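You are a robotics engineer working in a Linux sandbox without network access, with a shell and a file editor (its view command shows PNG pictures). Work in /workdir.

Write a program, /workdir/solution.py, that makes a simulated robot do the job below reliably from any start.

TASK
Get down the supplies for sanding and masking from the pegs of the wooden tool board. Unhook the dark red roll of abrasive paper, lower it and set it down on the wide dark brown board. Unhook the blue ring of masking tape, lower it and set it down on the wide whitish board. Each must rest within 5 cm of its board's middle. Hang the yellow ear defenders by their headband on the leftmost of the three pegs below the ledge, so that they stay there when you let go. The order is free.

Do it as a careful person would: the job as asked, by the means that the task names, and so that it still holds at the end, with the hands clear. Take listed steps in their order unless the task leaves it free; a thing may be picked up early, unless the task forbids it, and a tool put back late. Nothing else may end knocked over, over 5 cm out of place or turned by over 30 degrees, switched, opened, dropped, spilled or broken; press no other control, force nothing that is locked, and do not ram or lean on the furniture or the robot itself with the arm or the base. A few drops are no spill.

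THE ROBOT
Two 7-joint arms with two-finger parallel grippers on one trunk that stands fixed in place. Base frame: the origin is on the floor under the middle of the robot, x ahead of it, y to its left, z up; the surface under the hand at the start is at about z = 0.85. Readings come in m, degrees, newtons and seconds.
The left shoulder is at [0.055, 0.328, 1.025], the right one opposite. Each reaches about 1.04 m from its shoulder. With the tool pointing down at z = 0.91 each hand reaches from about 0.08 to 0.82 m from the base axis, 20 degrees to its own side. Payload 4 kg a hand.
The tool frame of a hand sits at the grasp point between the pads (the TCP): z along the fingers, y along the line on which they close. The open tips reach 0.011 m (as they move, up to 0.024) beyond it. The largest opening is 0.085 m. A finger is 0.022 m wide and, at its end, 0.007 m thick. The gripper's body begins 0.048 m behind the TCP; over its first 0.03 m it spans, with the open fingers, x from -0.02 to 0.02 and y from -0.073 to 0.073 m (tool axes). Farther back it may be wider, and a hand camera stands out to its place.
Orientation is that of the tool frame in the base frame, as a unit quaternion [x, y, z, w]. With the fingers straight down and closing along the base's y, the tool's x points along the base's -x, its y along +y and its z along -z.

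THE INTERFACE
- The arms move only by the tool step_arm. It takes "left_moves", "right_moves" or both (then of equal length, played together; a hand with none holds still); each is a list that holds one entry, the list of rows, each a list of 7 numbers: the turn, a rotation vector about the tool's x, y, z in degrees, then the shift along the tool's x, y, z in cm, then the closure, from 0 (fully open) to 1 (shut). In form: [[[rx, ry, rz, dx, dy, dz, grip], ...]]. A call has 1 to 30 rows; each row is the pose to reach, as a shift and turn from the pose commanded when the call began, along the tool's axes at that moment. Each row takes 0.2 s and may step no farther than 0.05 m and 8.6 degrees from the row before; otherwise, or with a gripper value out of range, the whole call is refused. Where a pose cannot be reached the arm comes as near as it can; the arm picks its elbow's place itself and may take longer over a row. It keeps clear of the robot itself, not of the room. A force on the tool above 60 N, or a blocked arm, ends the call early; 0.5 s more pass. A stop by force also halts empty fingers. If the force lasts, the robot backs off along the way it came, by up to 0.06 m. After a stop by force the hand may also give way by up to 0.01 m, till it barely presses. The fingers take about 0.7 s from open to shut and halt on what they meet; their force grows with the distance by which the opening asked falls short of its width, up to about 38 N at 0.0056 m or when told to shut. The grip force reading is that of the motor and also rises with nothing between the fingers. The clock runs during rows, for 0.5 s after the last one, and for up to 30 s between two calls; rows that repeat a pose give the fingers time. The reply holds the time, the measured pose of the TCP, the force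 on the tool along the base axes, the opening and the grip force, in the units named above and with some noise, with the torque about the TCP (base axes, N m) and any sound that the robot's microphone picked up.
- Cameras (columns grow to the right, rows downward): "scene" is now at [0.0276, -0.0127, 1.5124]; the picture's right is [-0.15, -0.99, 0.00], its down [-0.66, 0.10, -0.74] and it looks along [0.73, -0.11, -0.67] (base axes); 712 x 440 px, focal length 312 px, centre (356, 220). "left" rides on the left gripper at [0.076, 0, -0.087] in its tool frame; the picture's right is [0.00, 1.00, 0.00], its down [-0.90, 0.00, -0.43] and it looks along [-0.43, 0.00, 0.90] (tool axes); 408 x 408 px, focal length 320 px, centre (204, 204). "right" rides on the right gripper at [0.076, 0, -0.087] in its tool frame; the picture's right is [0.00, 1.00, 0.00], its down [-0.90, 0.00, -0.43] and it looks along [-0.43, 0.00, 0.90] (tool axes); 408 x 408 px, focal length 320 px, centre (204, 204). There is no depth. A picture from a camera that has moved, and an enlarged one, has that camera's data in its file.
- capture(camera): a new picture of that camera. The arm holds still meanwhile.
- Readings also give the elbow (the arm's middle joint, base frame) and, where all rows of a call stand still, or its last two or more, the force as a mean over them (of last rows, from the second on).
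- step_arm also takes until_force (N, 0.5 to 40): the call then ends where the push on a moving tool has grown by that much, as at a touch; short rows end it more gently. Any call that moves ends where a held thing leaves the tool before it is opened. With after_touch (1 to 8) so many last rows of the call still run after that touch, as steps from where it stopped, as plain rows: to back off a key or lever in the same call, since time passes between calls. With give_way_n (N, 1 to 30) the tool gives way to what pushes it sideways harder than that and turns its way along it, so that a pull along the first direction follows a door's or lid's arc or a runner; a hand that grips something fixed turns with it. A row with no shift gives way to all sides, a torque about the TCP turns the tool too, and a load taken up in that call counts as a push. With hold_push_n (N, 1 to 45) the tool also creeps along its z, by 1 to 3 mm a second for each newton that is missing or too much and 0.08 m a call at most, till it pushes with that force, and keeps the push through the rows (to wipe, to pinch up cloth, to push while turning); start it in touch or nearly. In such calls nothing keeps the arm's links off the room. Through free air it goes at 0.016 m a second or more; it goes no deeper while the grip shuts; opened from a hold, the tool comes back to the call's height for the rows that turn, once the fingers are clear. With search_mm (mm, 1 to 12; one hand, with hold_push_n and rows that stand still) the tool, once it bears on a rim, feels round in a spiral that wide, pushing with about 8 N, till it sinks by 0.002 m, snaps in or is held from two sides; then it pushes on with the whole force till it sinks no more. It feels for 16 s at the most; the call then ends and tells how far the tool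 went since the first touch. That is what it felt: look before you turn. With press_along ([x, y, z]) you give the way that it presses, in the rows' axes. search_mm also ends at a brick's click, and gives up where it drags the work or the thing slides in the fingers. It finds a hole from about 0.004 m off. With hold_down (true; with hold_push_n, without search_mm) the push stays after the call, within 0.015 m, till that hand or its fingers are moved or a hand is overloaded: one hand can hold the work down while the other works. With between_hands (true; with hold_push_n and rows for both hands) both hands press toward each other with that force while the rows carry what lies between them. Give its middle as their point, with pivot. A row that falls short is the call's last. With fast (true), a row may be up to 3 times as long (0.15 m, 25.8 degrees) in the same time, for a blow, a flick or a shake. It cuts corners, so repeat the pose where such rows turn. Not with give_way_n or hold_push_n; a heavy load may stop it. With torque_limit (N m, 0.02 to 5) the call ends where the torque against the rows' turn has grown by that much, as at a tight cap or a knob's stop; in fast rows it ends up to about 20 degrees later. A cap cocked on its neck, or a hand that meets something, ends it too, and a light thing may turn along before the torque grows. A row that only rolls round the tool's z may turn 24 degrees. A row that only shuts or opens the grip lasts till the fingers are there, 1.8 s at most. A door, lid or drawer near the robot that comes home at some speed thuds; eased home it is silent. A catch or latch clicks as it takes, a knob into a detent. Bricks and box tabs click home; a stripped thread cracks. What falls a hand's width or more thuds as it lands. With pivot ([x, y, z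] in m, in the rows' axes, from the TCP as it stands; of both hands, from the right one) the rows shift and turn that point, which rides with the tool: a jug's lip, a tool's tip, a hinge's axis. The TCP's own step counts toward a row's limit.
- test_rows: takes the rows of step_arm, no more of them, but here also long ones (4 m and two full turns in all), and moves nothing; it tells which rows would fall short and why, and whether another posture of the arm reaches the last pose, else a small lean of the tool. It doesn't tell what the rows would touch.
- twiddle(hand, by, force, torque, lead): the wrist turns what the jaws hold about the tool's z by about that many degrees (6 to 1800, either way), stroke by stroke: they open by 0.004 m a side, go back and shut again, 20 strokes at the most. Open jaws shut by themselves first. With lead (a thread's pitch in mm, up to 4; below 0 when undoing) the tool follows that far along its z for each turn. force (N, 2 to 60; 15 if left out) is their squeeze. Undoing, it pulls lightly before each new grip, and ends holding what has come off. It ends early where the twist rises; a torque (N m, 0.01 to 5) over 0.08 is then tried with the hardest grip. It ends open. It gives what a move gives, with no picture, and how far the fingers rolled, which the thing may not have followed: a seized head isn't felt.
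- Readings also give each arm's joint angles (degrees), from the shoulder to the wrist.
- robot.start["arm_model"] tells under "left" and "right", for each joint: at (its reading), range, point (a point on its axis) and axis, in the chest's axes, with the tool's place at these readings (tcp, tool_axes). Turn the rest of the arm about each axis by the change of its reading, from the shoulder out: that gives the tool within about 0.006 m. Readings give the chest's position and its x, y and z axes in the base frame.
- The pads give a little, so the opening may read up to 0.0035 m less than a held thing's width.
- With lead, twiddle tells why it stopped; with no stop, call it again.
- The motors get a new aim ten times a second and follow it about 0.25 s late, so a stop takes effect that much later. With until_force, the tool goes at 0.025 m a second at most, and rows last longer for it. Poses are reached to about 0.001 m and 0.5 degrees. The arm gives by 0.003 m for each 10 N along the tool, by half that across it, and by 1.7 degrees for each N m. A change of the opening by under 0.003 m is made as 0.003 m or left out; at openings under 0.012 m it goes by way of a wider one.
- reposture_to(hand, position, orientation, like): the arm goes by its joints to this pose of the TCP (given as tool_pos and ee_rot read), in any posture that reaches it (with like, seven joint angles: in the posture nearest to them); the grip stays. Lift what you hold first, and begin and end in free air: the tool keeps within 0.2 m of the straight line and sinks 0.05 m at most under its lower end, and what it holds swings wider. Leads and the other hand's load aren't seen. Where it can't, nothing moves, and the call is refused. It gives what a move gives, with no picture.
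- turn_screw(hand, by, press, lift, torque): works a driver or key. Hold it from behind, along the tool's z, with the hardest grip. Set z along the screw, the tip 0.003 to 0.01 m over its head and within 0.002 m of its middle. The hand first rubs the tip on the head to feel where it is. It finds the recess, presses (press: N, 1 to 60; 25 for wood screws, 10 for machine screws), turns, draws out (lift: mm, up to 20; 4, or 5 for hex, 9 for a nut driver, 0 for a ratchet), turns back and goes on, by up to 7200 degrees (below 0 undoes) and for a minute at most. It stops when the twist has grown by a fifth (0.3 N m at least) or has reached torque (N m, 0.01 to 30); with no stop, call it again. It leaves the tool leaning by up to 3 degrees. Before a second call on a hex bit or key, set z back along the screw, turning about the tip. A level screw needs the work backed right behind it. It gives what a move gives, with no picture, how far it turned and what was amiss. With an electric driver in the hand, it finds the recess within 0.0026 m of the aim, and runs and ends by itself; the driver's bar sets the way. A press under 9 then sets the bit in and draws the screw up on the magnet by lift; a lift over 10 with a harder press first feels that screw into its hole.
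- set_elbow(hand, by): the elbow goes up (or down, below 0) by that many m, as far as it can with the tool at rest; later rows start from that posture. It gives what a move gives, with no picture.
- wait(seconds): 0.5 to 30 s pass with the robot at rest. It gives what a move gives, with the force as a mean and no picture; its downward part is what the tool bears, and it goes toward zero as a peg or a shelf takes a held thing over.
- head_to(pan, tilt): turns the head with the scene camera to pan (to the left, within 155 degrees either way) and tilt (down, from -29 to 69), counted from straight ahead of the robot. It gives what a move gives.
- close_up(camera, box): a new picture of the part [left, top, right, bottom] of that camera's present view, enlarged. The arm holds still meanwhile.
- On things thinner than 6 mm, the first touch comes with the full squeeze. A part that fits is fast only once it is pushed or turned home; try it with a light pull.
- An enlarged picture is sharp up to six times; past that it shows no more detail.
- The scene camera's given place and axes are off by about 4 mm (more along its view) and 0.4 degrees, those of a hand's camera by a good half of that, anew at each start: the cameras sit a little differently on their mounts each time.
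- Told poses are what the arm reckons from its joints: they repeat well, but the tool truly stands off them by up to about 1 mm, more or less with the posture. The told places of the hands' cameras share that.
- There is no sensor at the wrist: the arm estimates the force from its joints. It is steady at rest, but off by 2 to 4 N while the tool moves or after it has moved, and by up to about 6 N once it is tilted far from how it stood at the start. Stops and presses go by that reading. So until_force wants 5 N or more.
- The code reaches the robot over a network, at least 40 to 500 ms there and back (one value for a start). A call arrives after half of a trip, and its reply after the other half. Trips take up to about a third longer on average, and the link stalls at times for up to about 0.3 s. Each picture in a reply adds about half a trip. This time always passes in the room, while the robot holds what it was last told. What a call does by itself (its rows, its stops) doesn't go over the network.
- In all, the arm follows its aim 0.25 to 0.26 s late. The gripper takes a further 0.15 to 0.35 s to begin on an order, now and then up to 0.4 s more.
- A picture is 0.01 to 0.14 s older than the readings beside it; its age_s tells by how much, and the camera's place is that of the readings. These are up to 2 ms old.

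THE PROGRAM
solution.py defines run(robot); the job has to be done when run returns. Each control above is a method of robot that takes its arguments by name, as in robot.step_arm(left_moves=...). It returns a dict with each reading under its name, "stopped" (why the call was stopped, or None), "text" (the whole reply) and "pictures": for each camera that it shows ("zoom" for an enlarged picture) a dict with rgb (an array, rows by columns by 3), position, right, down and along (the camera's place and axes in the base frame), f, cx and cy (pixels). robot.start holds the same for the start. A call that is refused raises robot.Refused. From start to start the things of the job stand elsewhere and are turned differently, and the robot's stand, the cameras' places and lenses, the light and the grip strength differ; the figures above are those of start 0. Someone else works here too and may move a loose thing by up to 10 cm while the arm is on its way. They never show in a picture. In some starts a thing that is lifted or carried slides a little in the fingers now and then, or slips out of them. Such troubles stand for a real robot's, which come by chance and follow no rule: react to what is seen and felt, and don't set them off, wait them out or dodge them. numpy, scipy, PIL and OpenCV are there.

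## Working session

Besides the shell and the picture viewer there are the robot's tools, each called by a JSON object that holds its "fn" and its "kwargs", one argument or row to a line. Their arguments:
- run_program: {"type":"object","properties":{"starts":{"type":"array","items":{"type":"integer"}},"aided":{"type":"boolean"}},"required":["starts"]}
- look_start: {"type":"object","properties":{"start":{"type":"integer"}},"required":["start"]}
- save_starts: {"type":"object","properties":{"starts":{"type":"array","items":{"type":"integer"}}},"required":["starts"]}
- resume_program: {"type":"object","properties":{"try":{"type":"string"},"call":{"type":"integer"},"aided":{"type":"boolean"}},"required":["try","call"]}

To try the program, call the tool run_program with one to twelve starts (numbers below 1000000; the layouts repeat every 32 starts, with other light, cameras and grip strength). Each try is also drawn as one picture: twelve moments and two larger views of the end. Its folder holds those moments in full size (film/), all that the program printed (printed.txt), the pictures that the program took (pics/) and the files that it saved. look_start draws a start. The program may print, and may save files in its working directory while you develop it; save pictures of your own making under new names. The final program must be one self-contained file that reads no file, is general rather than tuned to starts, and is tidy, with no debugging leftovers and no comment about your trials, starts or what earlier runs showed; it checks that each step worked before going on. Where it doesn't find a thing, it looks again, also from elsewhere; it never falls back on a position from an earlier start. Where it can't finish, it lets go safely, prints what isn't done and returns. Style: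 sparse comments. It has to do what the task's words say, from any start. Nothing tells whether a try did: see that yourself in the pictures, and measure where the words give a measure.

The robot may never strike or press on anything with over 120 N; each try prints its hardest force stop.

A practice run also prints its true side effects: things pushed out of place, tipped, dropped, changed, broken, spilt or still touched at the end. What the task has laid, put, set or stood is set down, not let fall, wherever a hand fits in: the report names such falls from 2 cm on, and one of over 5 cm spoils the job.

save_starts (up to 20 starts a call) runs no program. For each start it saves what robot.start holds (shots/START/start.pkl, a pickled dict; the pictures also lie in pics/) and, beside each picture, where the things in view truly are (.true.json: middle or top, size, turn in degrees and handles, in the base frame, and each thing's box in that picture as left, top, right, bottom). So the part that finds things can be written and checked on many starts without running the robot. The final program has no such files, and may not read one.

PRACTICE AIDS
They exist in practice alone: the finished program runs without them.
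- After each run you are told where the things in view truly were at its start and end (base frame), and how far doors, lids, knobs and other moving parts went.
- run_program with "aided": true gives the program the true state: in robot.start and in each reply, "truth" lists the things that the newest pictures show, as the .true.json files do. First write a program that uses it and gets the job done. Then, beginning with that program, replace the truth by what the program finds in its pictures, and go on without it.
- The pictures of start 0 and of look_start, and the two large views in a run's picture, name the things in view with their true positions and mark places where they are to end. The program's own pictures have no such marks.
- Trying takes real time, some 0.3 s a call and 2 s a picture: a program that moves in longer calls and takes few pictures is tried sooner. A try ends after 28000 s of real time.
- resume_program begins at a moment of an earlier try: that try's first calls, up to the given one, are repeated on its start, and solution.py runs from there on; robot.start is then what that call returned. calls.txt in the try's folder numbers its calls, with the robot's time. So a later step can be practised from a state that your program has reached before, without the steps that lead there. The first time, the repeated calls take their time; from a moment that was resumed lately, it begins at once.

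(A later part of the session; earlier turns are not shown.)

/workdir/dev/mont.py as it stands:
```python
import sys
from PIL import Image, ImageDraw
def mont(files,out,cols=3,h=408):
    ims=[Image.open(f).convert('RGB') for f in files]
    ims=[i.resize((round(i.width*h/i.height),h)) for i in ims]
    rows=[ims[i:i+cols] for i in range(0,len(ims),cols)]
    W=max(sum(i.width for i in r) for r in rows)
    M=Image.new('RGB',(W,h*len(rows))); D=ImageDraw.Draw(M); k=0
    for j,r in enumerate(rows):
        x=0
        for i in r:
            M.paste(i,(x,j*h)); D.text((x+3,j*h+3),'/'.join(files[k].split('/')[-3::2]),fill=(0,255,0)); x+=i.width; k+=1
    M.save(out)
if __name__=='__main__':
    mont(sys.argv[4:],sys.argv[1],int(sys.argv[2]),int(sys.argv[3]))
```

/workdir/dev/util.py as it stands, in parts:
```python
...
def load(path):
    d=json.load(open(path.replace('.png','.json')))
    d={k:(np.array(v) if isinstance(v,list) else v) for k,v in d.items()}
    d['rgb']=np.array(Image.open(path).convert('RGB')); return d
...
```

{"fn": "run_program", "kwargs": {
  "starts": [0,1,2]
}}

```text
start 0: the program ran to its end; ended at 184 s after 87 calls; force stops 0; side effects: ear defenders is still touched; picture: runs/007_start0/film.png
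truly, at the start (base frame, m): abrasive roll middle [0.92, -0.25, 1.207], turned -78.0 degrees; walnut board middle [0.491, -0.449, 0.861], turned 93.0 degrees; masking tape middle [0.922, 0.0, 1.194], turned -103.0 degrees; ash board middle [0.521, -0.177, 0.86], turned -86.0 degrees; ear defenders middle [0.316, 0.128, 0.891], turned -11.0 degrees; left peg top [0.96, 0.0, 1.229], turned -90.0 degrees; walnut offcut middle [0.33, 0.32, 0.862], turned -90.0 degrees; walnut block middle [0.43, 0.38, 0.867], turned -96.0 degrees; drill guard middle [0.602, 0.502, 1.189], turned to 0.0 degrees (shut 0.0, open 100.0); ash offcut middle [0.265, 0.29, 0.862], turned -60.0 degrees; drill chuck middle [0.65, 0.5, 1.192], turned to 0.0 degrees (shut 0.0, open 360.0); ash block middle [0.45, 0.52, 0.867], turned -82.0 degrees; left dowel middle [0.57, 0.2, 0.898], slid to 0.0 (shut 0.0, open 0.014); drill quill middle [0.65, 0.5, 1.284], slid to -0.0 (shut 0.0, open 0.06); dowelled rail middle [0.57, 0.13, 0.87], turned -90.0 degrees; drill feed lever middle [0.674, 0.422, 1.376], turned to -0.0 degrees (shut 0.0, open 100.0)
truly, at the end (base frame, m): abrasive roll middle [0.495, -0.451, 0.89], turned -98.0 degrees; walnut board middle [0.491, -0.449, 0.861], turned 93.0 degrees; masking tape middle [0.526, -0.178, 0.882], turned -77.0 degrees; ash board middle [0.521, -0.177, 0.86], turned -86.0 degrees; ear defenders middle [0.81, 0.002, 1.18], turned -91.0 degrees; left peg top [0.96, 0.0, 1.229], turned -90.0 degrees; spirit level middle [0.948, 0.0, 1.386], turned -89.0 degrees; hand brush middle [0.83, 0.1, 0.889], turned -90.0 degrees; wooden mallet middle [0.7, 0.11, 0.88], turned -87.0 degrees; tape measure middle [0.94, -0.04, 0.883], turned -70.0 degrees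; spring clamp middle [0.97, -0.336, 1.372], turned -90.0 degrees; drill feed lever middle [0.674, 0.422, 1.376], turned to -0.0 degrees (shut 0.0, open 100.0); pencil middle [0.93, 0.11, 0.854], turned -82.0 degrees; rubber stamp middle [0.92, -0.15, 0.889], turned -102.0 degrees
truly, parts that move: drill guard turns from 0 (shut) to 100 (open) degrees: 0 at the start, 0 to 0 on the way, 0 at the end; drill chuck turns from 0 (shut) to 360 (open) degrees: 0 at the start, 0 to 0 on the way, 0 at the end; left dowel slides from 0 (shut) to 14 (open) mm: 0 at the start, 0 to 0 on the way, 0 at the end; drill quill slides from 0 (shut) to 60 (open) mm: -0 at the start, -0 to -0 on the way, -0 at the end; drill feed lever turns from 0 (shut) to 100 (open) degrees: -0 at the start, -0 to -0 on the way, -0 at the end; middle bench drawer slides from 0 (shut) to 360 (open) mm: 0 at the start, 0 to 0 on the way, 0 at the end; left bench drawer slides from 0 (shut) to 360 (open) mm: 0 at the start, 0 to 0 on the way, 0 at the end
rs onto the leftmost peg: the left arm finds no clear way
TROUBLE at t 183.7
ear defenders onto the leftmost peg: the left arm finds no clear way
ear defenders onto the leftmost peg: the left arm finds no clear way
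TROUBLE at t 183.7
ear defenders onto the leftmost peg: the left arm finds no clear way
ear defenders onto the leftmost peg: the left arm finds no clear way
TROUBLE at t 183.7
ear defenders onto the leftmost peg: the left arm finds no clear way
masking tape onto the whitish board: the left arm finds no clear way
TROUBLE at t 183.7
masking tape onto the whitish board: the left arm finds no clear way
masking tape onto the whitish board: the left arm finds no clear way
TROUBLE at t 183.7
masking tape onto the whitish board: the left arm finds no clear way
masking tape onto the whitish board: the left arm finds no clear way
TROUBLE at t 183.7
masking tape onto the whitish board: the left arm finds no clear way
masking tape onto the whitish board: the left arm finds no clear way
TROUBLE at t 183.7
masking tape onto the whitish board: the left arm finds no clear way
abrasive roll onto the dark brown board: the left arm finds no clear way
TROUBLE at t 183.7
abrasive roll onto the dark brown board: the left arm finds no clear way
abrasive roll onto the dark brown board: the left arm finds no clear way
TROUBLE at t 183.7
abrasive roll onto the dark brown board: the left arm finds no clear way
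abrasive roll onto the dark brown board: the left arm finds no clear way
TROUBLE at t 183.7
abrasive roll onto the dark brown board: the left arm finds no clear way
abrasive roll onto the dark brown board: the left arm finds no clear way
TROUBLE at t 183.7
abrasive roll onto the dark brown board: the left arm finds no clear way
ear defenders onto the leftmost peg: the left arm finds no clear way
TROUBLE at t 183.7
ear defenders onto the leftmost peg: the left arm finds no clear way
ear defenders onto the leftmost peg: the left arm finds no clear way
TROUBLE at t 183.7
ear defenders onto the leftmost peg: the left arm finds no clear way
ear defenders onto the leftmost peg: the left arm finds no clear way
TROUBLE at t 183.7
ear defenders onto the leftmost peg: the left arm finds no clear way
ear defenders onto the leftmost peg: the left arm finds no clear way
TROUBLE at t 183.7
ear defenders onto the leftmost peg: the left arm finds no clear way
Not done: masking tape onto the whitish board; abrasive roll onto the dark brown board; ear defenders onto the leftmost peg

start 1: the program ran to its end; ended at 197 s after 106 calls; force stops 0; side effects: none; picture: runs/007_start1/film.png
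truly, at the start (base frame, m): abrasive roll middle [0.92, -0.05, 1.207], turned -78.0 degrees; walnut board middle [0.409, -0.167, 0.861], turned -48.0 degrees; masking tape middle [0.922, 0.2, 1.194], turned -103.0 degrees; ash board middle [0.404, 0.073, 0.86], turned -173.0 degrees; ear defenders middle [0.322, 0.284, 0.891], turned 148.0 degrees; left peg top [0.96, 0.2, 1.229], turned -90.0 degrees; left dowel middle [0.57, 0.4, 0.898], slid to 0.0 (shut 0.0, open 0.014); right dowel middle [0.57, 0.26, 0.898], slid to 0.0 (shut 0.0, open 0.014); dowelled rail middle [0.57, 0.33, 0.87], turned -90.0 degrees; ash offcut middle [0.265, 0.49, 0.862], turned -60.0 degrees; walnut offcut middle [0.33, 0.52, 0.862], turned -90.0 degrees; oak rail middle [0.52, -0.5, 0.865], turned -97.0 degrees; walnut block middle [0.43, 0.58, 0.867], turned -96.0 degrees; glue brush middle [0.62, -0.48, 0.857], turned -90.0 degrees; wooden mallet middle [0.7, 0.31, 0.88], turned -87.0 degrees; glue pot middle [0.7, -0.44, 0.873], turned -90.0 degrees
truly, at the end (base frame, m): abrasive roll middle [0.412, -0.163, 0.89], turned -57.0 degrees; walnut board middle [0.409, -0.167, 0.861], turned -48.0 degrees; masking tape middle [0.403, 0.068, 0.882], turned -167.0 degrees; ash board middle [0.404, 0.073, 0.86], turned -173.0 degrees; ear defenders middle [0.941, 0.2, 1.143], turned -88.0 degrees; left peg top [0.96, 0.2, 1.229], turned -90.0 degrees; ash offcut middle [0.265, 0.49, 0.862], turned -60.0 degrees; walnut offcut middle [0.33, 0.52, 0.862], turned -90.0 degrees; walnut block middle [0.43, 0.58, 0.867], turned -96.0 degrees; oak rail middle [0.52, -0.5, 0.865], turned -97.0 degrees; drill guard middle [0.602, 0.702, 1.189], turned to 0.0 degrees (shut 0.0, open 100.0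); dowelled rail middle [0.57, 0.33, 0.87], turned -90.0 degrees
truly, parts that move: left dowel slides from 0 (shut) to 14 (open) mm: 0 at the start, 0 to 0 on the way, 0 at the end; right dowel slides from 0 (shut) to 14 (open) mm: 0 at the start, 0 to 0 on the way, 0 at the end; drill guard turns from 0 (shut) to 100 (open) degrees: 0 at the start, 0 to 0 on the way, 0 at the end; drill feed lever turns from 0 (shut) to 100 (open) degrees: -0 at the start, -0 to -0 on the way, -0 at the end; drill chuck turns from 0 (shut) to 360 (open) degrees: 0 at the start, 0 to 0 on the way, 0 at the end; drill quill slides from 0 (shut) to 60 (open) mm: -0 at the start, -0 to -0 on the way, -0 at the end; drill belt lid turns from 0 (shut) to 105 (open) degrees: -0 at the start, -0 to -0 on the way, -0 at the end; middle bench drawer slides from 0 (shut) to 360 (open) mm: 0 at the start, 0 to 0 on the way, 0 at the end
.0496 1.1504] F [-0.5, -1.3, -2.0] w 0.0112 t 159.5  
sweep q [ 25.  11.  -0.  91.  -9.  34. 102.] got [ 23.  11.  -3.  91.  -6.  34. 100.]
play left 21 [0.7741 0.2337 1.2603] at [0.7745 0.2336 1.2601] F [-0.1, -2.6, -4.1] w 0.0112 t 164.4  
sweep q [ 13.  19.   0.  98. -31. -25.  76.] got [ 12.  19.  -2.  97. -33. -25.  78.]
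held [-0.0017  0.0514  0.0205] 0.0048 [-0.1336  1.7471 -0.1587] 0.99
play left 5 [0.8654 0.2332 1.2527] at [0.8654 0.2333 1.2532] F [-0.2, -1.7, -4.6] w 0.0112 t 166.5  
held [-0.0005  0.0515  0.0212] 0.0023 [-0.633   0.7886 -0.1076] 0.98
play left 2 [0.874  0.2337 1.2513] at [0.8742 0.2335 1.2511] F [-0.2, 0.2, -3.2] w 0.0112 t 167.9  
play left 17 [0.9388 0.2337 1.2456] at [0.9388 0.2335 1.2452] F [0.5, 0.6, -3.6] w 0.0112 t 171.9  
held [-0.0016  0.0517  0.0199] 0.0035 [-1.3898 -1.1592  0.9984] 0.99
play left 2 [0.9388 0.2337 1.2452] at [0.9389 0.2343 1.2457] F [0.1, -0.4, -3.7] w 0.0112 t 173.3  
play left 9 [0.9388 0.2337 1.2112] at [0.9381 0.2341 1.2213] F [0.6, -0.9, -2.0] w 0.0112 t 175.9 stopped in row 9 (left hand): the force on the tool changed by as much as was asked; the commanded pose now li {'stopped in row 9 (left hand)': "the force on the tool changed by as much as was asked; the commanded pose now lies on the row's line, as far along as the tool got"}
grip left 0.027200000000000002 0.0275 0.0 [1.1, -0.4, -1.9] None
play left 8 [0.8786 0.2333 1.2263] at [0.8788 0.2334 1.2268] F [0.7, -0.4, -3.7] w 0.0275 t 179.8  
go left [0.7683 0.201  1.1703] q [ 11.  29. -10. 107. -26. -50.  22.] got [ 11.  29. -10. 107. -26. -50.  22.] t 183.6 None
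grip left 0.085 0.0851 0.0 [-0.4, -0.7, -2.3] None
on_peg [-0.0032  0.0034  0.0018] 0.96 4.310267991221054
go left [0.27   0.4454 1.18  ] q [-29. -10.  -0.  91.  -0.  99.  29.] got [-25. -10.   3.  91.   0.  99.  28.] t 194.4 None
board whitish board (0.8044989, array([0.394, 0.076, 0.87 ]), array([0.9945, 0.1045, 0.    ]))
spot masking tape (array([0.4064, 0.0737, 0.8727]), array([-0.0614, -0.0249,  0.9978]), 0.8580310880829015) (array([0.3989, 0.0721, 0.885 ]), array([-0.0105, -0.0009,  0.9999]), 0.9623513870541611)
board dark brown board (0.8710409, array([ 0.398, -0.164,  0.872]), array([-0.6691,  0.7431,  0.    ]))
spot abrasive roll (array([ 0.4142, -0.1638,  0.8794]), array([-0.017 ,  0.0095,  0.9998]), 0.8137404580152672) (array([ 0.4045, -0.159 ,  0.8951]), array([-0.0158,  0.0077,  0.9998]), 0.9132119438573674)
on_peg [-0.0036  0.0041 -0.0011] 0.97 4.229860454308888
All done.

start 2: the program ran to its end; ended at 214 s after 110 calls; force stops 0; side effects: none; picture: runs/007_start2/film.png
truly, at the start (base frame, m): abrasive roll middle [0.92, 0.05, 1.207], turned -78.0 degrees; walnut board middle [0.391, -0.124, 0.861], turned 35.0 degrees; masking tape middle [0.922, 0.3, 1.194], turned -103.0 degrees; ash board middle [0.55, 0.13, 0.86], turned -96.0 degrees; ear defenders middle [0.324, 0.146, 0.891], turned 158.0 degrees; left peg top [0.96, 0.3, 1.229], turned -90.0 degrees; right dowel middle [0.57, 0.36, 0.898], slid to 0.0 (shut 0.0, open 0.014); oak rail middle [0.52, -0.4, 0.865], turned -97.0 degrees; dowelled rail middle [0.57, 0.43, 0.87], turned -90.0 degrees; left dowel middle [0.57, 0.5, 0.898], slid to 0.0 (shut 0.0, open 0.014); glue brush middle [0.62, -0.38, 0.857], turned -90.0 degrees; ash offcut middle [0.265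, 0.59, 0.862], turned -60.0 degrees; walnut offcut middle [0.33, 0.62, 0.862], turned -90.0 degrees; wood shaving middle [0.49, -0.6, 0.852], turned -128.0 degrees; wooden mallet middle [0.7, 0.41, 0.88], turned -87.0 degrees; glue pot middle [0.7, -0.34, 0.873], turned -90.0 degrees
truly, at the end (base frame, m): abrasive roll middle [0.39, -0.122, 0.89], turned 22.0 degrees; walnut board middle [0.391, -0.124, 0.861], turned 35.0 degrees; masking tape middle [0.55, 0.127, 0.882], turned -91.0 degrees; ash board middle [0.55, 0.13, 0.86], turned -96.0 degrees; ear defenders middle [0.944, 0.3, 1.143], turned -89.0 degrees; left peg top [0.96, 0.3, 1.229], turned -90.0 degrees; ash offcut middle [0.265, 0.59, 0.862], turned -60.0 degrees; walnut offcut middle [0.33, 0.62, 0.862], turned -90.0 degrees; oak rail middle [0.52, -0.4, 0.865], turned -97.0 degrees; left dowel middle [0.57, 0.5, 0.898], slid to 0.0 (shut 0.0, open 0.014); right dowel middle [0.57, 0.36, 0.898], slid to 0.0 (shut 0.0, open 0.014); walnut block middle [0.43, 0.68, 0.867], turned -96.0 degrees; dowelled rail middle [0.57, 0.43, 0.87], turned -90.0 degrees
truly, parts that move: right dowel slides from 0 (shut) to 14 (open) mm: 0 at the start, 0 to 0 on the way, 0 at the end; left dowel slides from 0 (shut) to 14 (open) mm: 0 at the start, 0 to 0 on the way, 0 at the end; middle bench drawer slides from 0 (shut) to 360 (open) mm: 0 at the start, 0 to 0 on the way, 0 at the end; left bench drawer slides from 0 (shut) to 360 (open) mm: 0 at the start, 0 to 0 on the way, 0 at the end
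 0.3338 1.2583] F [-0.3, 0.7, -1.0] w 0.0112 t 182.5  
sweep q [  0.  19.   0. 102.  -2. -29.  52.] got [ -3.  19.  -4. 102.  -5. -30.  55.]
held [0.0011 0.0522 0.0131] 0.0092 [ 2.3564  3.1664 -1.5719] 0.99
play left 5 [0.8671 0.332  1.2519] at [0.8668 0.3311 1.2514] F [-0.5, -0.4, -1.8] w 0.0112 t 184.7  
held [0.0008 0.0522 0.015 ] 0.003 [1.1792 0.0552 0.3388] 0.99
play left 2 [0.8763 0.3322 1.2513] at [0.877  0.3326 1.2512] F [-0.2, 0.3, -1.6] w 0.0112 t 186.1  
play left 17 [0.941  0.3322 1.2456] at [0.9409 0.3316 1.2453] F [-1.1, 0.3, -1.8] w 0.0112 t 190.3  
held [0.0007 0.0523 0.0113] 0.0061 [-2.195  -1.505   0.2364] 0.99
play left 2 [0.9427 0.3323 1.2449] at [0.9413 0.3327 1.2464] F [-4.5, -0.3, -1.2] w 0.0112 t 191.8  
play left 9 [0.9427 0.3323 1.2109] at [0.9429 0.3321 1.2217] F [-2.0, 0.4, 1.7] w 0.0112 t 194.2 stopped in row 9 (left hand): the force on the tool changed by as much as was asked; the commanded pose now li {'stopped in row 9 (left hand)': "the force on the tool changed by as much as was asked; the commanded pose now lies on the row's line, as far along as the tool got"}
grip left 0.027200000000000002 0.0277 0.0 [-2.1, 0.3, 1.6] None
play left 8 [0.8831 0.3321 1.2269] at [0.883  0.3328 1.2264] F [-0.7, 0.4, 1.8] w 0.0277 t 198.2  
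go left [0.7635 0.2992 1.1698] q [  4.  26.   0. 112.  -6. -48.   4.] got [  4.  26.  -0. 112.  -6. -48.   4.] t 201.7 None
grip left 0.085 0.0851 0.1 [-1.6, 0.0, 1.0] None
on_peg [ 0.0044 -0.003   0.0016] 0.96 4.897449125290353
refused it found no way there; nothing moved
play left 30 [0.27   0.4456 1.18  ] at [0.2703 0.4473 1.1803] F [1.0, -0.3, -0.9] w 0.0851 t 211.1  
play left 1 [0.27   0.4456 1.18  ] at [0.2695 0.4449 1.1804] F [1.1, -0.6, 0.0] w 0.0851 t 211.9  
sweep q [-29. -10.  -0.  91.   0.  99.  29.] got [-29. -10.   0.  91.   0.  99.  29.]
board whitish board (0.81487733, array([0.554, 0.132, 0.87 ]), array([0.1045, 0.9945, 0.    ]))
spot masking tape (array([0.5648, 0.1305, 0.8782]), array([-0.0445, -0.0113,  0.9989]), 0.8662337662337662) (array([0.5562, 0.1282, 0.8877]), array([-0.0114, -0.0029,  0.9999]), 0.969467761276635)
board dark brown board (0.8508246, array([ 0.394, -0.12 ,  0.872]), array([0.809 , 0.5878, 0.    ]))
spot abrasive roll (array([ 0.3951, -0.1213,  0.896 ]), array([-0.0267,  0.0048, -0.9996]), 0.8326330532212886) (array([ 0.3919, -0.1204,  0.9012]), array([-0.0101,  0.0037,  0.9999]), 0.924746501298919)
on_peg [-0.0002 -0.0039  0.0082] 0.97 2.280071609782465
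All done.
```

```bash
cd /workdir; cut -c1-230 runs/007_start0/printed.txt | head -110
```

```text
go left [0.27   0.4455 1.18  ] q [-11. -10.  13.  91.   2.  99.  25.] got [-13. -10.  12.  91.   2.  99.  26.] t 10.0 None
go right [ 0.27   -0.4455  1.18  ] q [-11. -10.  13.  91.   2.  99.  25.] got [-11. -10.  13.  91.   2.  99.  25.] t 19.6 None
spot masking tape (array([0.9325, 0.0033, 1.1958]), array([ 0.9714, -0.11  , -0.2102]), 0.7556497175141242) (array([0.9244, 0.0033, 1.198 ]), array([ 0.9702, -0.1957, -0.143 ]), 0.9571906048257863)
spot abrasive roll (array([ 0.9523, -0.2543,  1.2044]), array([0.9911, 0.1334, 0.0054]), 0.8108695652173913) (array([ 0.923 , -0.2465,  1.2133]), array([ 0.9786,  0.1983, -0.0556]), 0.9200746908289458)
bare [ 0.923  -0.4963  1.2333] (array([ 0.922 , -0.4943,  1.2363]), 0.2818256)
peg [0.923  0.0033 1.231 ]
board whitish board (1.2051116, array([ 0.526, -0.18 ,  0.87 ]), array([-0.1045,  0.9945,  0.    ]))
spot masking tape (array([0.9325, 0.0033, 1.1958]), array([ 0.9714, -0.11  , -0.2102]), 0.7556497175141242) (array([0.9243, 0.0032, 1.198 ]), array([ 0.9703, -0.1959, -0.1421]), 0.9563228904642123)
plan 1.38 left [-0.1939 -0.9806  0.0284] [ 0.9703 -0.1959 -0.1421]
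go left [0.3972 0.2792 1.1638] q [10. -6. -0. 92.  2. 80. -3.] got [ 8. -6. -2. 92.  2. 81. -2.] t 25.0 None
go left [0.7726 0.081  1.2202] q [ 25.  24.  -0.  93. -36. -23.  30.] got [ 26.  24.   2.  93. -34. -22.  28.] t 31.4 None
follow masking tape [0.9269 0.002  1.1948] [ 0.961  -0.2331 -0.1488] 0.93 from [0.9243 0.0032 1.198 ] [ 0.9703 -0.1959 -0.1421]
grip left 0.03962693304105358 0.0401 0.1 [-3.1, 1.6, -1.4] None
play left 4 [0.8458 0.0691 1.2074] at [0.8466 0.0698 1.2076] F [-1.4, 1.5, -1.2] w 0.0401 t 35.4  
follow masking tape [0.9265 0.0012 1.1944] [ 0.963  -0.23   -0.1404] 0.95 from [0.9269 0.002  1.1948] [ 0.961  -0.2331 -0.1488]
play left 2 [0.8836 0.059  1.2006] at [0.8828 0.0578 1.2013] F [-3.1, 3.0, -1.2] w 0.0401 t 37.0  
follow masking tape [0.9258 0.001  1.1948] [ 0.9609 -0.2417 -0.1349] 0.96 from [0.9265 0.0012 1.1944] [ 0.963  -0.23   -0.1404]
play left 2 [0.8873 0.0583 1.2001] at [0.8873 0.0581 1.1988] F [-1.8, 2.7, -1.1] w 0.0401 t 38.5  
play left 9 [0.9219 0.0496 1.1952] at [0.9223 0.0502 1.1956] F [-1.3, 1.9, -1.3] w 0.0401 t 41.2  
grip left 0 0.0187 37.9 [-1.1, 2.0, -1.3] None
play left 3 [0.9222 0.0501 1.2046] at [0.9222 0.0497 1.2052] F [0.2, 1.6, -3.2] w 0.0187 t 44.4  
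play left 19 [0.8472 0.0501 1.2116] at [0.8469 0.0505 1.2111] F [-0.4, 1.8, -1.7] w 0.0187 t 49.0  
play left 4 [0.7822 0.0501 1.2056] at [0.7818 0.0506 1.2056] F [-1.6, 2.5, -0.5] w 0.0187 t 50.6  
play left 29 [ 0.5215 -0.1335  1.0179] at [ 0.5221 -0.1343  1.018 ] F [-1.3, 0.6, -2.0] w 0.0187 t 57.1  
sweep q [ 45.  55.  -0.  23.   0. 102. -51.] got [ 50.  56.  25.  23. -21. 103. -46.]
follow masking tape [ 0.5262 -0.178   1.0013] [-0.0181 -0.0223 -0.9996] 0.98 from [ 0.5264 -0.1808  1.0026] [ 0.0038 -0.0006 -1.    ]
board whitish board (0.8322802661742301, array([ 0.524, -0.174,  0.87 ]), array([-0.0523,  0.9986,  0.    ]))
play left 5 [ 0.5194 -0.1307  0.9351] at [ 0.519  -0.1301  0.935 ] F [-1.2, 1.6, -0.4] w 0.0187 t 59.5  
follow masking tape [ 0.5237 -0.1745  0.9173] [ 0.0027  0.0157 -0.9999] 0.97 from [ 0.5237 -0.1734  0.9175] [-0.005  -0.0037 -1.    ]
board whitish board (0.5151543347165078, array([ 0.526, -0.176,  0.87 ]), array([-0.0523,  0.9986,  0.    ]))
play left 2 [ 0.5215 -0.1313  0.9245] at [ 0.5215 -0.1305  0.9231] F [-0.7, 1.4, -1.3] w 0.0187 t 61.2  
play left 10 [ 0.5215 -0.1313  0.8865] at [ 0.5222 -0.1319  0.8954] F [1.5, 1.4, 0.9] w 0.0187 t 64.1 stopped in row 10 (left hand): the force on the tool changed by as much as was asked; the commanded pose now l {'stopped in row 
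grip left 0.0347 0.0347 0.1 [1.7, 1.1, 0.6] None
play left 8 [ 0.5215 -0.1309  0.9555] at [ 0.5214 -0.1308  0.9558] F [0.6, 0.8, -0.6] w 0.0347 t 68.2  
masking tape onto the whitish board: the left arm finds no clear way
TROUBLE at t 68.2
play left 6 [ 0.5207 -0.1307  0.9958] at [ 0.5204 -0.131   0.9956] F [0.2, 1.5, -0.1] w 0.0347 t 70.2  
play left 3 [ 0.5204 -0.131   1.0198] at [ 0.52   -0.1313  1.0193] F [1.2, 2.5, -0.1] w 0.0347 t 71.6  
grip left 0.085 0.0847 0.1 [1.2, 2.5, 0.0] None
go left [0.3818 0.2498 1.1597] q [ 12.   2.   0.  84.  -2.  94. -19.] got [ 14.   2.   2.  84.  -2.  93. -19.] t 79.8 None
go left [0.27   0.4455 1.18  ] q [-11. -10.  13.  91.   2.  99.  25.] got [-10. -10.  14.  91.   3.  99.  25.] t 82.9 None
board whitish board (0.8078567, array([ 0.522, -0.18 ,  0.87 ]), array([-0.0523,  0.9986,  0.    ]))
spot masking tape (array([ 0.5472, -0.1844,  0.8665]), array([-0.0453,  0.0083,  0.9989]), 0.7895424836601307) (array([ 0.5351, -0.1802,  0.8808]), array([-0.0176,  0.0056,  0.9998]), 0.9594925028835063)
board dark brown board (1.1830982, array([ 0.494, -0.448,  0.872]), array([-0.0523,  0.9986,  0.    ]))
spot abrasive roll (array([ 0.9546, -0.2549,  1.2036]), array([ 0.9877,  0.1548, -0.0234]), 0.8162816281628162) (array([ 0.9228, -0.2465,  1.2133]), array([ 0.9789,  0.1961, -0.0583]), 0.9198725802499388)
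plan 0.23 right [ 0.1957 -0.9806 -0.0117] [ 0.9789  0.1961 -0.0583]
go right [ 0.7562 -0.2432  1.2232] q [  4.  19.  -0. 106.  14. -33. -12.] got [  2.  19.  -2. 106.  13. -33. -11.] t 92.7 None
follow abrasive roll [ 0.9218 -0.2515  1.2086] [ 0.9723  0.2263 -0.059 ] 0.88 from [ 0.9228 -0.2465  1.2133] [ 0.9789  0.1961 -0.0583]
grip right 0.047050055679356356 0.0473 0.1 [-0.9, -3.7, -1.3] None
play right 4 [ 0.8233 -0.2375  1.2145] at [ 0.8237 -0.2367  1.215 ] F [-0.2, -2.4, -0.8] w 0.0473 t 96.6  
follow abrasive roll [ 0.9226 -0.2512  1.2087] [ 0.976   0.206  -0.0707] 0.93 from [ 0.9218 -0.2515  1.2086] [ 0.9723  0.2263 -0.059 ]
play right 3 [ 0.8635 -0.2269  1.2129] at [ 0.8627 -0.2271  1.2116] F [-0.7, -2.6, -2.9] w 0.0473 t 98.5  
follow abrasive roll [ 0.9222 -0.2508  1.2085] [ 0.9744  0.2117 -0.0754] 0.95 from [ 0.9226 -0.2512  1.2087] [ 0.976   0.206  -0.0707]
play right 2 [ 0.8668 -0.226   1.2126] at [ 0.8672 -0.2264  1.2132] F [0.3, -1.7, -2.9] w 0.0473 t 100.2  
play right 9 [ 0.9019 -0.2184  1.2099] at [ 0.9022 -0.218   1.2095] F [0.2, -2.3, -4.0] w 0.0473 t 102.7  
grip right 0 0.0258 38.2 [0.2, -1.2, -3.3] None
play right 3 [ 0.9019 -0.2178  1.2186] at [ 0.9023 -0.2179  1.2189] F [0.4, -2.7, -2.5] w 0.0258 t 106.1  
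play right 19 [ 0.8269 -0.2178  1.2256] at [ 0.8268 -0.2179  1.2263] F [1.6, -1.2, -2.2] w 0.0258 t 110.7  
play right 4 [ 0.7619 -0.2178  1.2196] at [ 0.7614 -0.2176  1.2194] F [0.9, -2.7, -3.1] w 0.0258 t 112.3  
play right 25 [ 0.4918 -0.4115  1.0229] at [ 0.4931 -0.4139  1.0237] F [1.3, 0.2, -1.6] w 0.0258 t 118.0  
sweep q [-11.  19.  -0.  88.   0.  73.  13.] got [-18.  20. -10.  87.   4.  73.  10.]
follow abrasive roll [ 0.4984 -0.4509  1.0087] [-0.0285 -0.0175 -0.9994] 0.95 from [ 0.4955 -0.4504  1.0109] [ 0.0012 -0.0033 -1.    ]
board dark brown board (0.7524833409115762, array([ 0.496, -0.45 ,  0.872]), array([-0.0523,  0.9986,  0.    ]))
play right 5 [ 0.4904 -0.4132  0.9405] at [ 0.4901 -0.4136  0.9404] F [0.6, 1.4, -2.5] w 0.0258 t 120.4  
follow abrasive roll [ 0.4955 -0.4501  0.9184] [ 0.03    0.01   -0.9995] 0.95 from [ 0.4956 -0.4503  0.9249] [-0.001   0.0013 -1.    ]
board dark brown board (0.484460118226716, array([ 0.498, -0.452,  0.872]), array([-0.0523,  0.9986,  0.    ]))
play right 2 [ 0.4932 -0.4153  0.9368] at [ 0.4939 -0.4143  0.9362] F [-1.0, -0.5, -2.8] w 0.0258 t 122.1  
play right 10 [ 0.4932 -0.4153  0.8988] at [ 0.4932 -0.4156  0.91  ] F [1.2, 0.6, -0.5] w 0.0258 t 124.8 stopped in row 9 (right hand): the force on the tool changed by as much as was asked; the commanded pose now l {'stopped in r
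grip right 0.041800000000000004 0.0425 0.0 [1.3, 0.5, -0.5] None
play right 8 [ 0.493  -0.4156  0.9701] at [ 0.4927 -0.4158  0.9705] F [2.0, 0.9, -2.0] w 0.0425 t 128.9  
play right 5 [ 0.498 -0.452  1.042] at [ 0.4983 -0.4518  1.0415] F [1.1, 1.1, -2.0] w 0.0425 t 130.7  
grip right 0.085 0.0847 0.1 [1.1, 1.3, -1.6] None
board dark brown board (0.9409801093861551, array([ 0.496, -0.45 ,  0.872]), array([-0.0523,  0.9986,  0.    ]))
in place? (array([ 0.496, -0.45 ,  0.872]), array([-0.0523,  0.9986,  0.    ])) (array([ 0.4987, -0.4526,  0.8894]), array([0.0118, 0.023 , 0.9997]), 0.892885762621316)
go right [ 0.27   -0.4455  1.18  ] q [-29. -10.   0.  91.  -0.  99.  29.] got [-27. -10.   2.  91.   0.  99.  29.] t 135.6 None
plan 2.41 left [ 0.4845 -0.8636  0.1396] [-0.0353 -0.1788 -0.9833]
grip left 0.085 0.0847 0.0 [0.7, 0.7, -0.2] None
go left [0.4268 0.2649 1.1676] q [12. -4. -0. 90.  2. 77. -1.] got [ 8. -4. -3. 90.  2. 77. -0.] t 140.6 None
go left [0.8058 0.056  1.2078] q [ 32.  35.  -0.  85. -51. -43.  42.] got [ 34.  35.   2.  85. -52. -42.  41.] t 147.5 None
play left 6 [ 0.8058 -0.054   1.2078] at [ 0.8052 -0.0544  1.2066] F [-1.3, 1.0, -0.9] w 0.0847 t 149.9  
tip [0.9278 0.002  1.2298] 0.22562107 was [0.9258 0.001  1.2278]
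play left 3 [ 0.7552 -0.0544  1.2066] at [ 0.7554 -0.0537  1.2081] F [-0.8, 3.2, -1.1] w 0.0847 t 151.7  
go left [0.307  0.235  1.0305] q [  9.  -5.  -0. 115. -11.  70. -34.] got [  8.  -5.   0. 115. -11.  70. -33.] t 158.7 None
track [0.3232 0.1653 0.876 ] [ 0.1931  0.9641 -0.1822] [0.0358 0.1787 0.9833] 0.9
grip left 0.03 0.0296 0.0 [2.6, 2.1, 0.2] None
play left 4 [0.3015 0.2272 0.9617] at [0.3009 0.2273 0.9612] F [0.3, 2.7, 1.5] w 0.0296 t 163.2  
track [0.3233 0.1643 0.876 ] [ 0.2031  0.9621 -0.1822] [0.0376 0.1783 0.9833] 0.9
play left 2 [0.3008 0.2193 0.9223] at [0.3004 0.2194 0.9228] F [0.4, 2.0, 1.8] w 0.0296 t 164.8  
track [0.3234 0.1639 0.876 ] [ 0.1909  0.9645 -0.1822] [0.0354 0.1788 0.9833] 0.83
play left 2 [0.3    0.2179 0.9184] at [0.3008 0.2173 0.9183] F [0.0, 2.5, 1.1] w 0.0296 t 166.4  
play left 9 [0.2987 0.2114 0.883 ] at [0.2977 0.2118 0.8828] F [1.8, 1.7, 0.7] w 0.0296 t 169.0  
grip left 0 0.0112 37.3 [1.8, 1.4, 0.6] None
play left 13 [0.299  0.2117 1.0329] at [0.2977 0.2128 1.0333] F [1.0, 1.9, -2.5] w 0.0116 t 174.3  
held [0.0042 0.0516 0.0355] 0.0481 [ 5.3266 29.7825  2.8115] 0.98
play left 29 [0.7629 0.0296 1.2697] at [0.7631 0.031  1.2717] F [-1.6, 1.3, -4.4] w 0.0112 t 181.4  
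sweep q [44. 45. 12. 28. 44. 73. -6.] got [42. 45.  4. 28. 50. 75. -7.]
held [0.0038 0.0516 0.0365] 0.0021 [0.1182 1.115  0.5253] 0.98
play left 5 [0.8571 0.0289 1.2622] at [0.7994 0.032  1.2661] F [-1.1, 1.1, -3.8] w 0.0112 t 183.7  {'left hand out of reach, approached as far as the arm can': 'row 3 (row 3: joint 4 at its end (1 is at the shoulder); short by 0.0
ear defenders onto the leftmost peg: the left arm falls short
TROUBLE at t 183.7
ear defenders onto the leftmost peg: the left arm finds no clear way
ear defenders onto the leftmost peg: the left arm finds no clear way
TROUBLE at t 183.7
ear defenders onto the leftmost peg: the left arm finds no clear way
ear defenders onto the leftmost peg: the left arm finds no clear way
TROUBLE at t 183.7
ear defenders onto the leftmost peg: the left arm finds no clear way
ear defenders onto the leftmost peg: the left arm finds no clear way
TROUBLE at t 183.7
ear defenders onto the leftmost peg: the left arm finds no clear way
```

```bash
cd /workdir; for s in 1 2; do grep -E "^(held|track|grip .* 0 |plan|tip|TROUBLE|bare)" runs/007_start$s/printed.txt | cut -c1-200; echo; done; python3 - <<'E'
import pickle
s=pickle.load(open('/workdir/shots/0/start.pkl','rb')); print(s['arm_model']['left']['range'])
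E
ls runs/007_start0/pics | tail -8; python3 dev/mont.py tmp/a.png 4 408 $(ls runs/007_start0/pics/*_left.png | tail -4)
```

```text
bare [ 0.9142 -0.2991  1.2309] (array([ 0.9052, -0.2961,  1.2339]), 0.24982932)
plan 0.51 left [-0.2234 -0.9742  0.0311] [ 0.9649 -0.2256 -0.1344]
grip left 0 0.0192 30.7 [-0.6, -0.3, -1.0] None
plan 0.52 right [ 0.1753 -0.9844 -0.0143] [ 0.9812  0.1759 -0.08  ]
grip right 0 0.0262 30.7 [3.1, -1.4, -1.3] None
plan 2.0 left [-0.1389  0.9804  0.1396] [ 0.0977  0.1538 -0.9833]
tip [0.9283 0.201  1.2303] 0.16597304 was [0.9243 0.202  1.2293]
track [0.3023 0.2521 0.876 ] [-0.5152 -0.8375 -0.1822] [-0.0955 -0.1552  0.9833] 0.94
track [0.4312 0.4797 0.876 ] [-0.933  -0.3104 -0.1822] [-0.1729 -0.0575  0.9833] 0.0
plan 2.42 left [-0.12    0.9829  0.1396] [ 0.1006  0.1519 -0.9833]
track [0.3647 0.2132 0.876 ] [-0.5522 -0.8135 -0.1822] [-0.1023 -0.1508  0.9833] 0.93
track [0.3648 0.2136 0.876 ] [-0.554  -0.8123 -0.1822] [-0.1027 -0.1506  0.9833] 0.92
track [0.3647 0.2131 0.876 ] [-0.5521 -0.8136 -0.1822] [-0.1023 -0.1508  0.9833] 0.87
grip left 0 0.0115 31.0 [-0.6, 0.5, -0.8] None
held [-0.0019  0.0514  0.0172] 0.0044 [-0.1777 -0.6846  1.0624] 0.99
held [-0.0017  0.0514  0.0205] 0.0048 [-0.1336  1.7471 -0.1587] 0.99
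held [-0.0005  0.0515  0.0212] 0.0023 [-0.633   0.7886 -0.1076] 0.98
held [-0.0016  0.0517  0.0199] 0.0035 [-1.3898 -1.1592  0.9984] 0.99

bare [ 0.9183 -0.2016  1.237 ] (array([ 0.9143, -0.1986,  1.239 ]), 0.25523657)
plan 0.63 left [-0.2273 -0.9733  0.0322] [ 0.9636 -0.2296 -0.1366]
grip left 0 0.0191 41.4 [-0.7, 0.2, 1.0] None
plan 1.3 right [ 0.1966 -0.9804 -0.0163] [ 0.977   0.1972 -0.0812]
grip right 0 0.0264 41.6 [-0.7, 0.4, 1.0] None
plan 0.94 left [-0.8732 -0.4669 -0.1396] [ 0.0665  0.1697 -0.9833]
tip [0.9235 0.2992 1.2298] 0.23389073 was [0.9205 0.3002 1.2288]
track [0.3112 0.1126 0.876 ] [-0.3653 -0.9129 -0.1822] [-0.0677 -0.1692  0.9833] 0.97
track [0.3481 0.18   0.876 ] [-0.3952 -0.9003 -0.1822] [-0.0732 -0.1669  0.9833] 0.95
plan 1.2 left [-0.2859  0.9481  0.1396] [ 0.0732  0.1669 -0.9833]
track [0.3479 0.1809 0.876 ] [-0.4036 -0.8966 -0.1822] [-0.0748 -0.1662  0.9833] 0.97
track [0.3482 0.1808 0.876 ] [-0.4077 -0.8948 -0.1822] [-0.0756 -0.1658  0.9833] 0.97
track [0.3492 0.1807 0.876 ] [-0.3988 -0.8987 -0.1822] [-0.0739 -0.1666  0.9833] 0.95
grip left 0 0.0112 41.4 [-0.7, -1.2, -0.8] None
held [0.0001 0.0521 0.0077] 0.0098 [-3.5395 -2.1722 -0.6498] 0.99
held [0.0011 0.0522 0.0131] 0.0092 [ 2.3564  3.1664 -1.5719] 0.99
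held [0.0008 0.0522 0.015 ] 0.003 [1.1792 0.0552 0.3388] 0.99
held [0.0007 0.0523 0.0113] 0.0061 [-2.195  -1.505   0.2364] 0.99

[[-175.0, 175.0], [-126.0, 126.0], [-175.0, 175.0], [2.0, 145.0], [-175.0, 175.0], [-117.0, 117.0], [-175.0, 175.0]]
098_left.json
098_left.png
100_left.json
100_left.png
106_left.json
106_left.png
109_left.json
109_left.png
```

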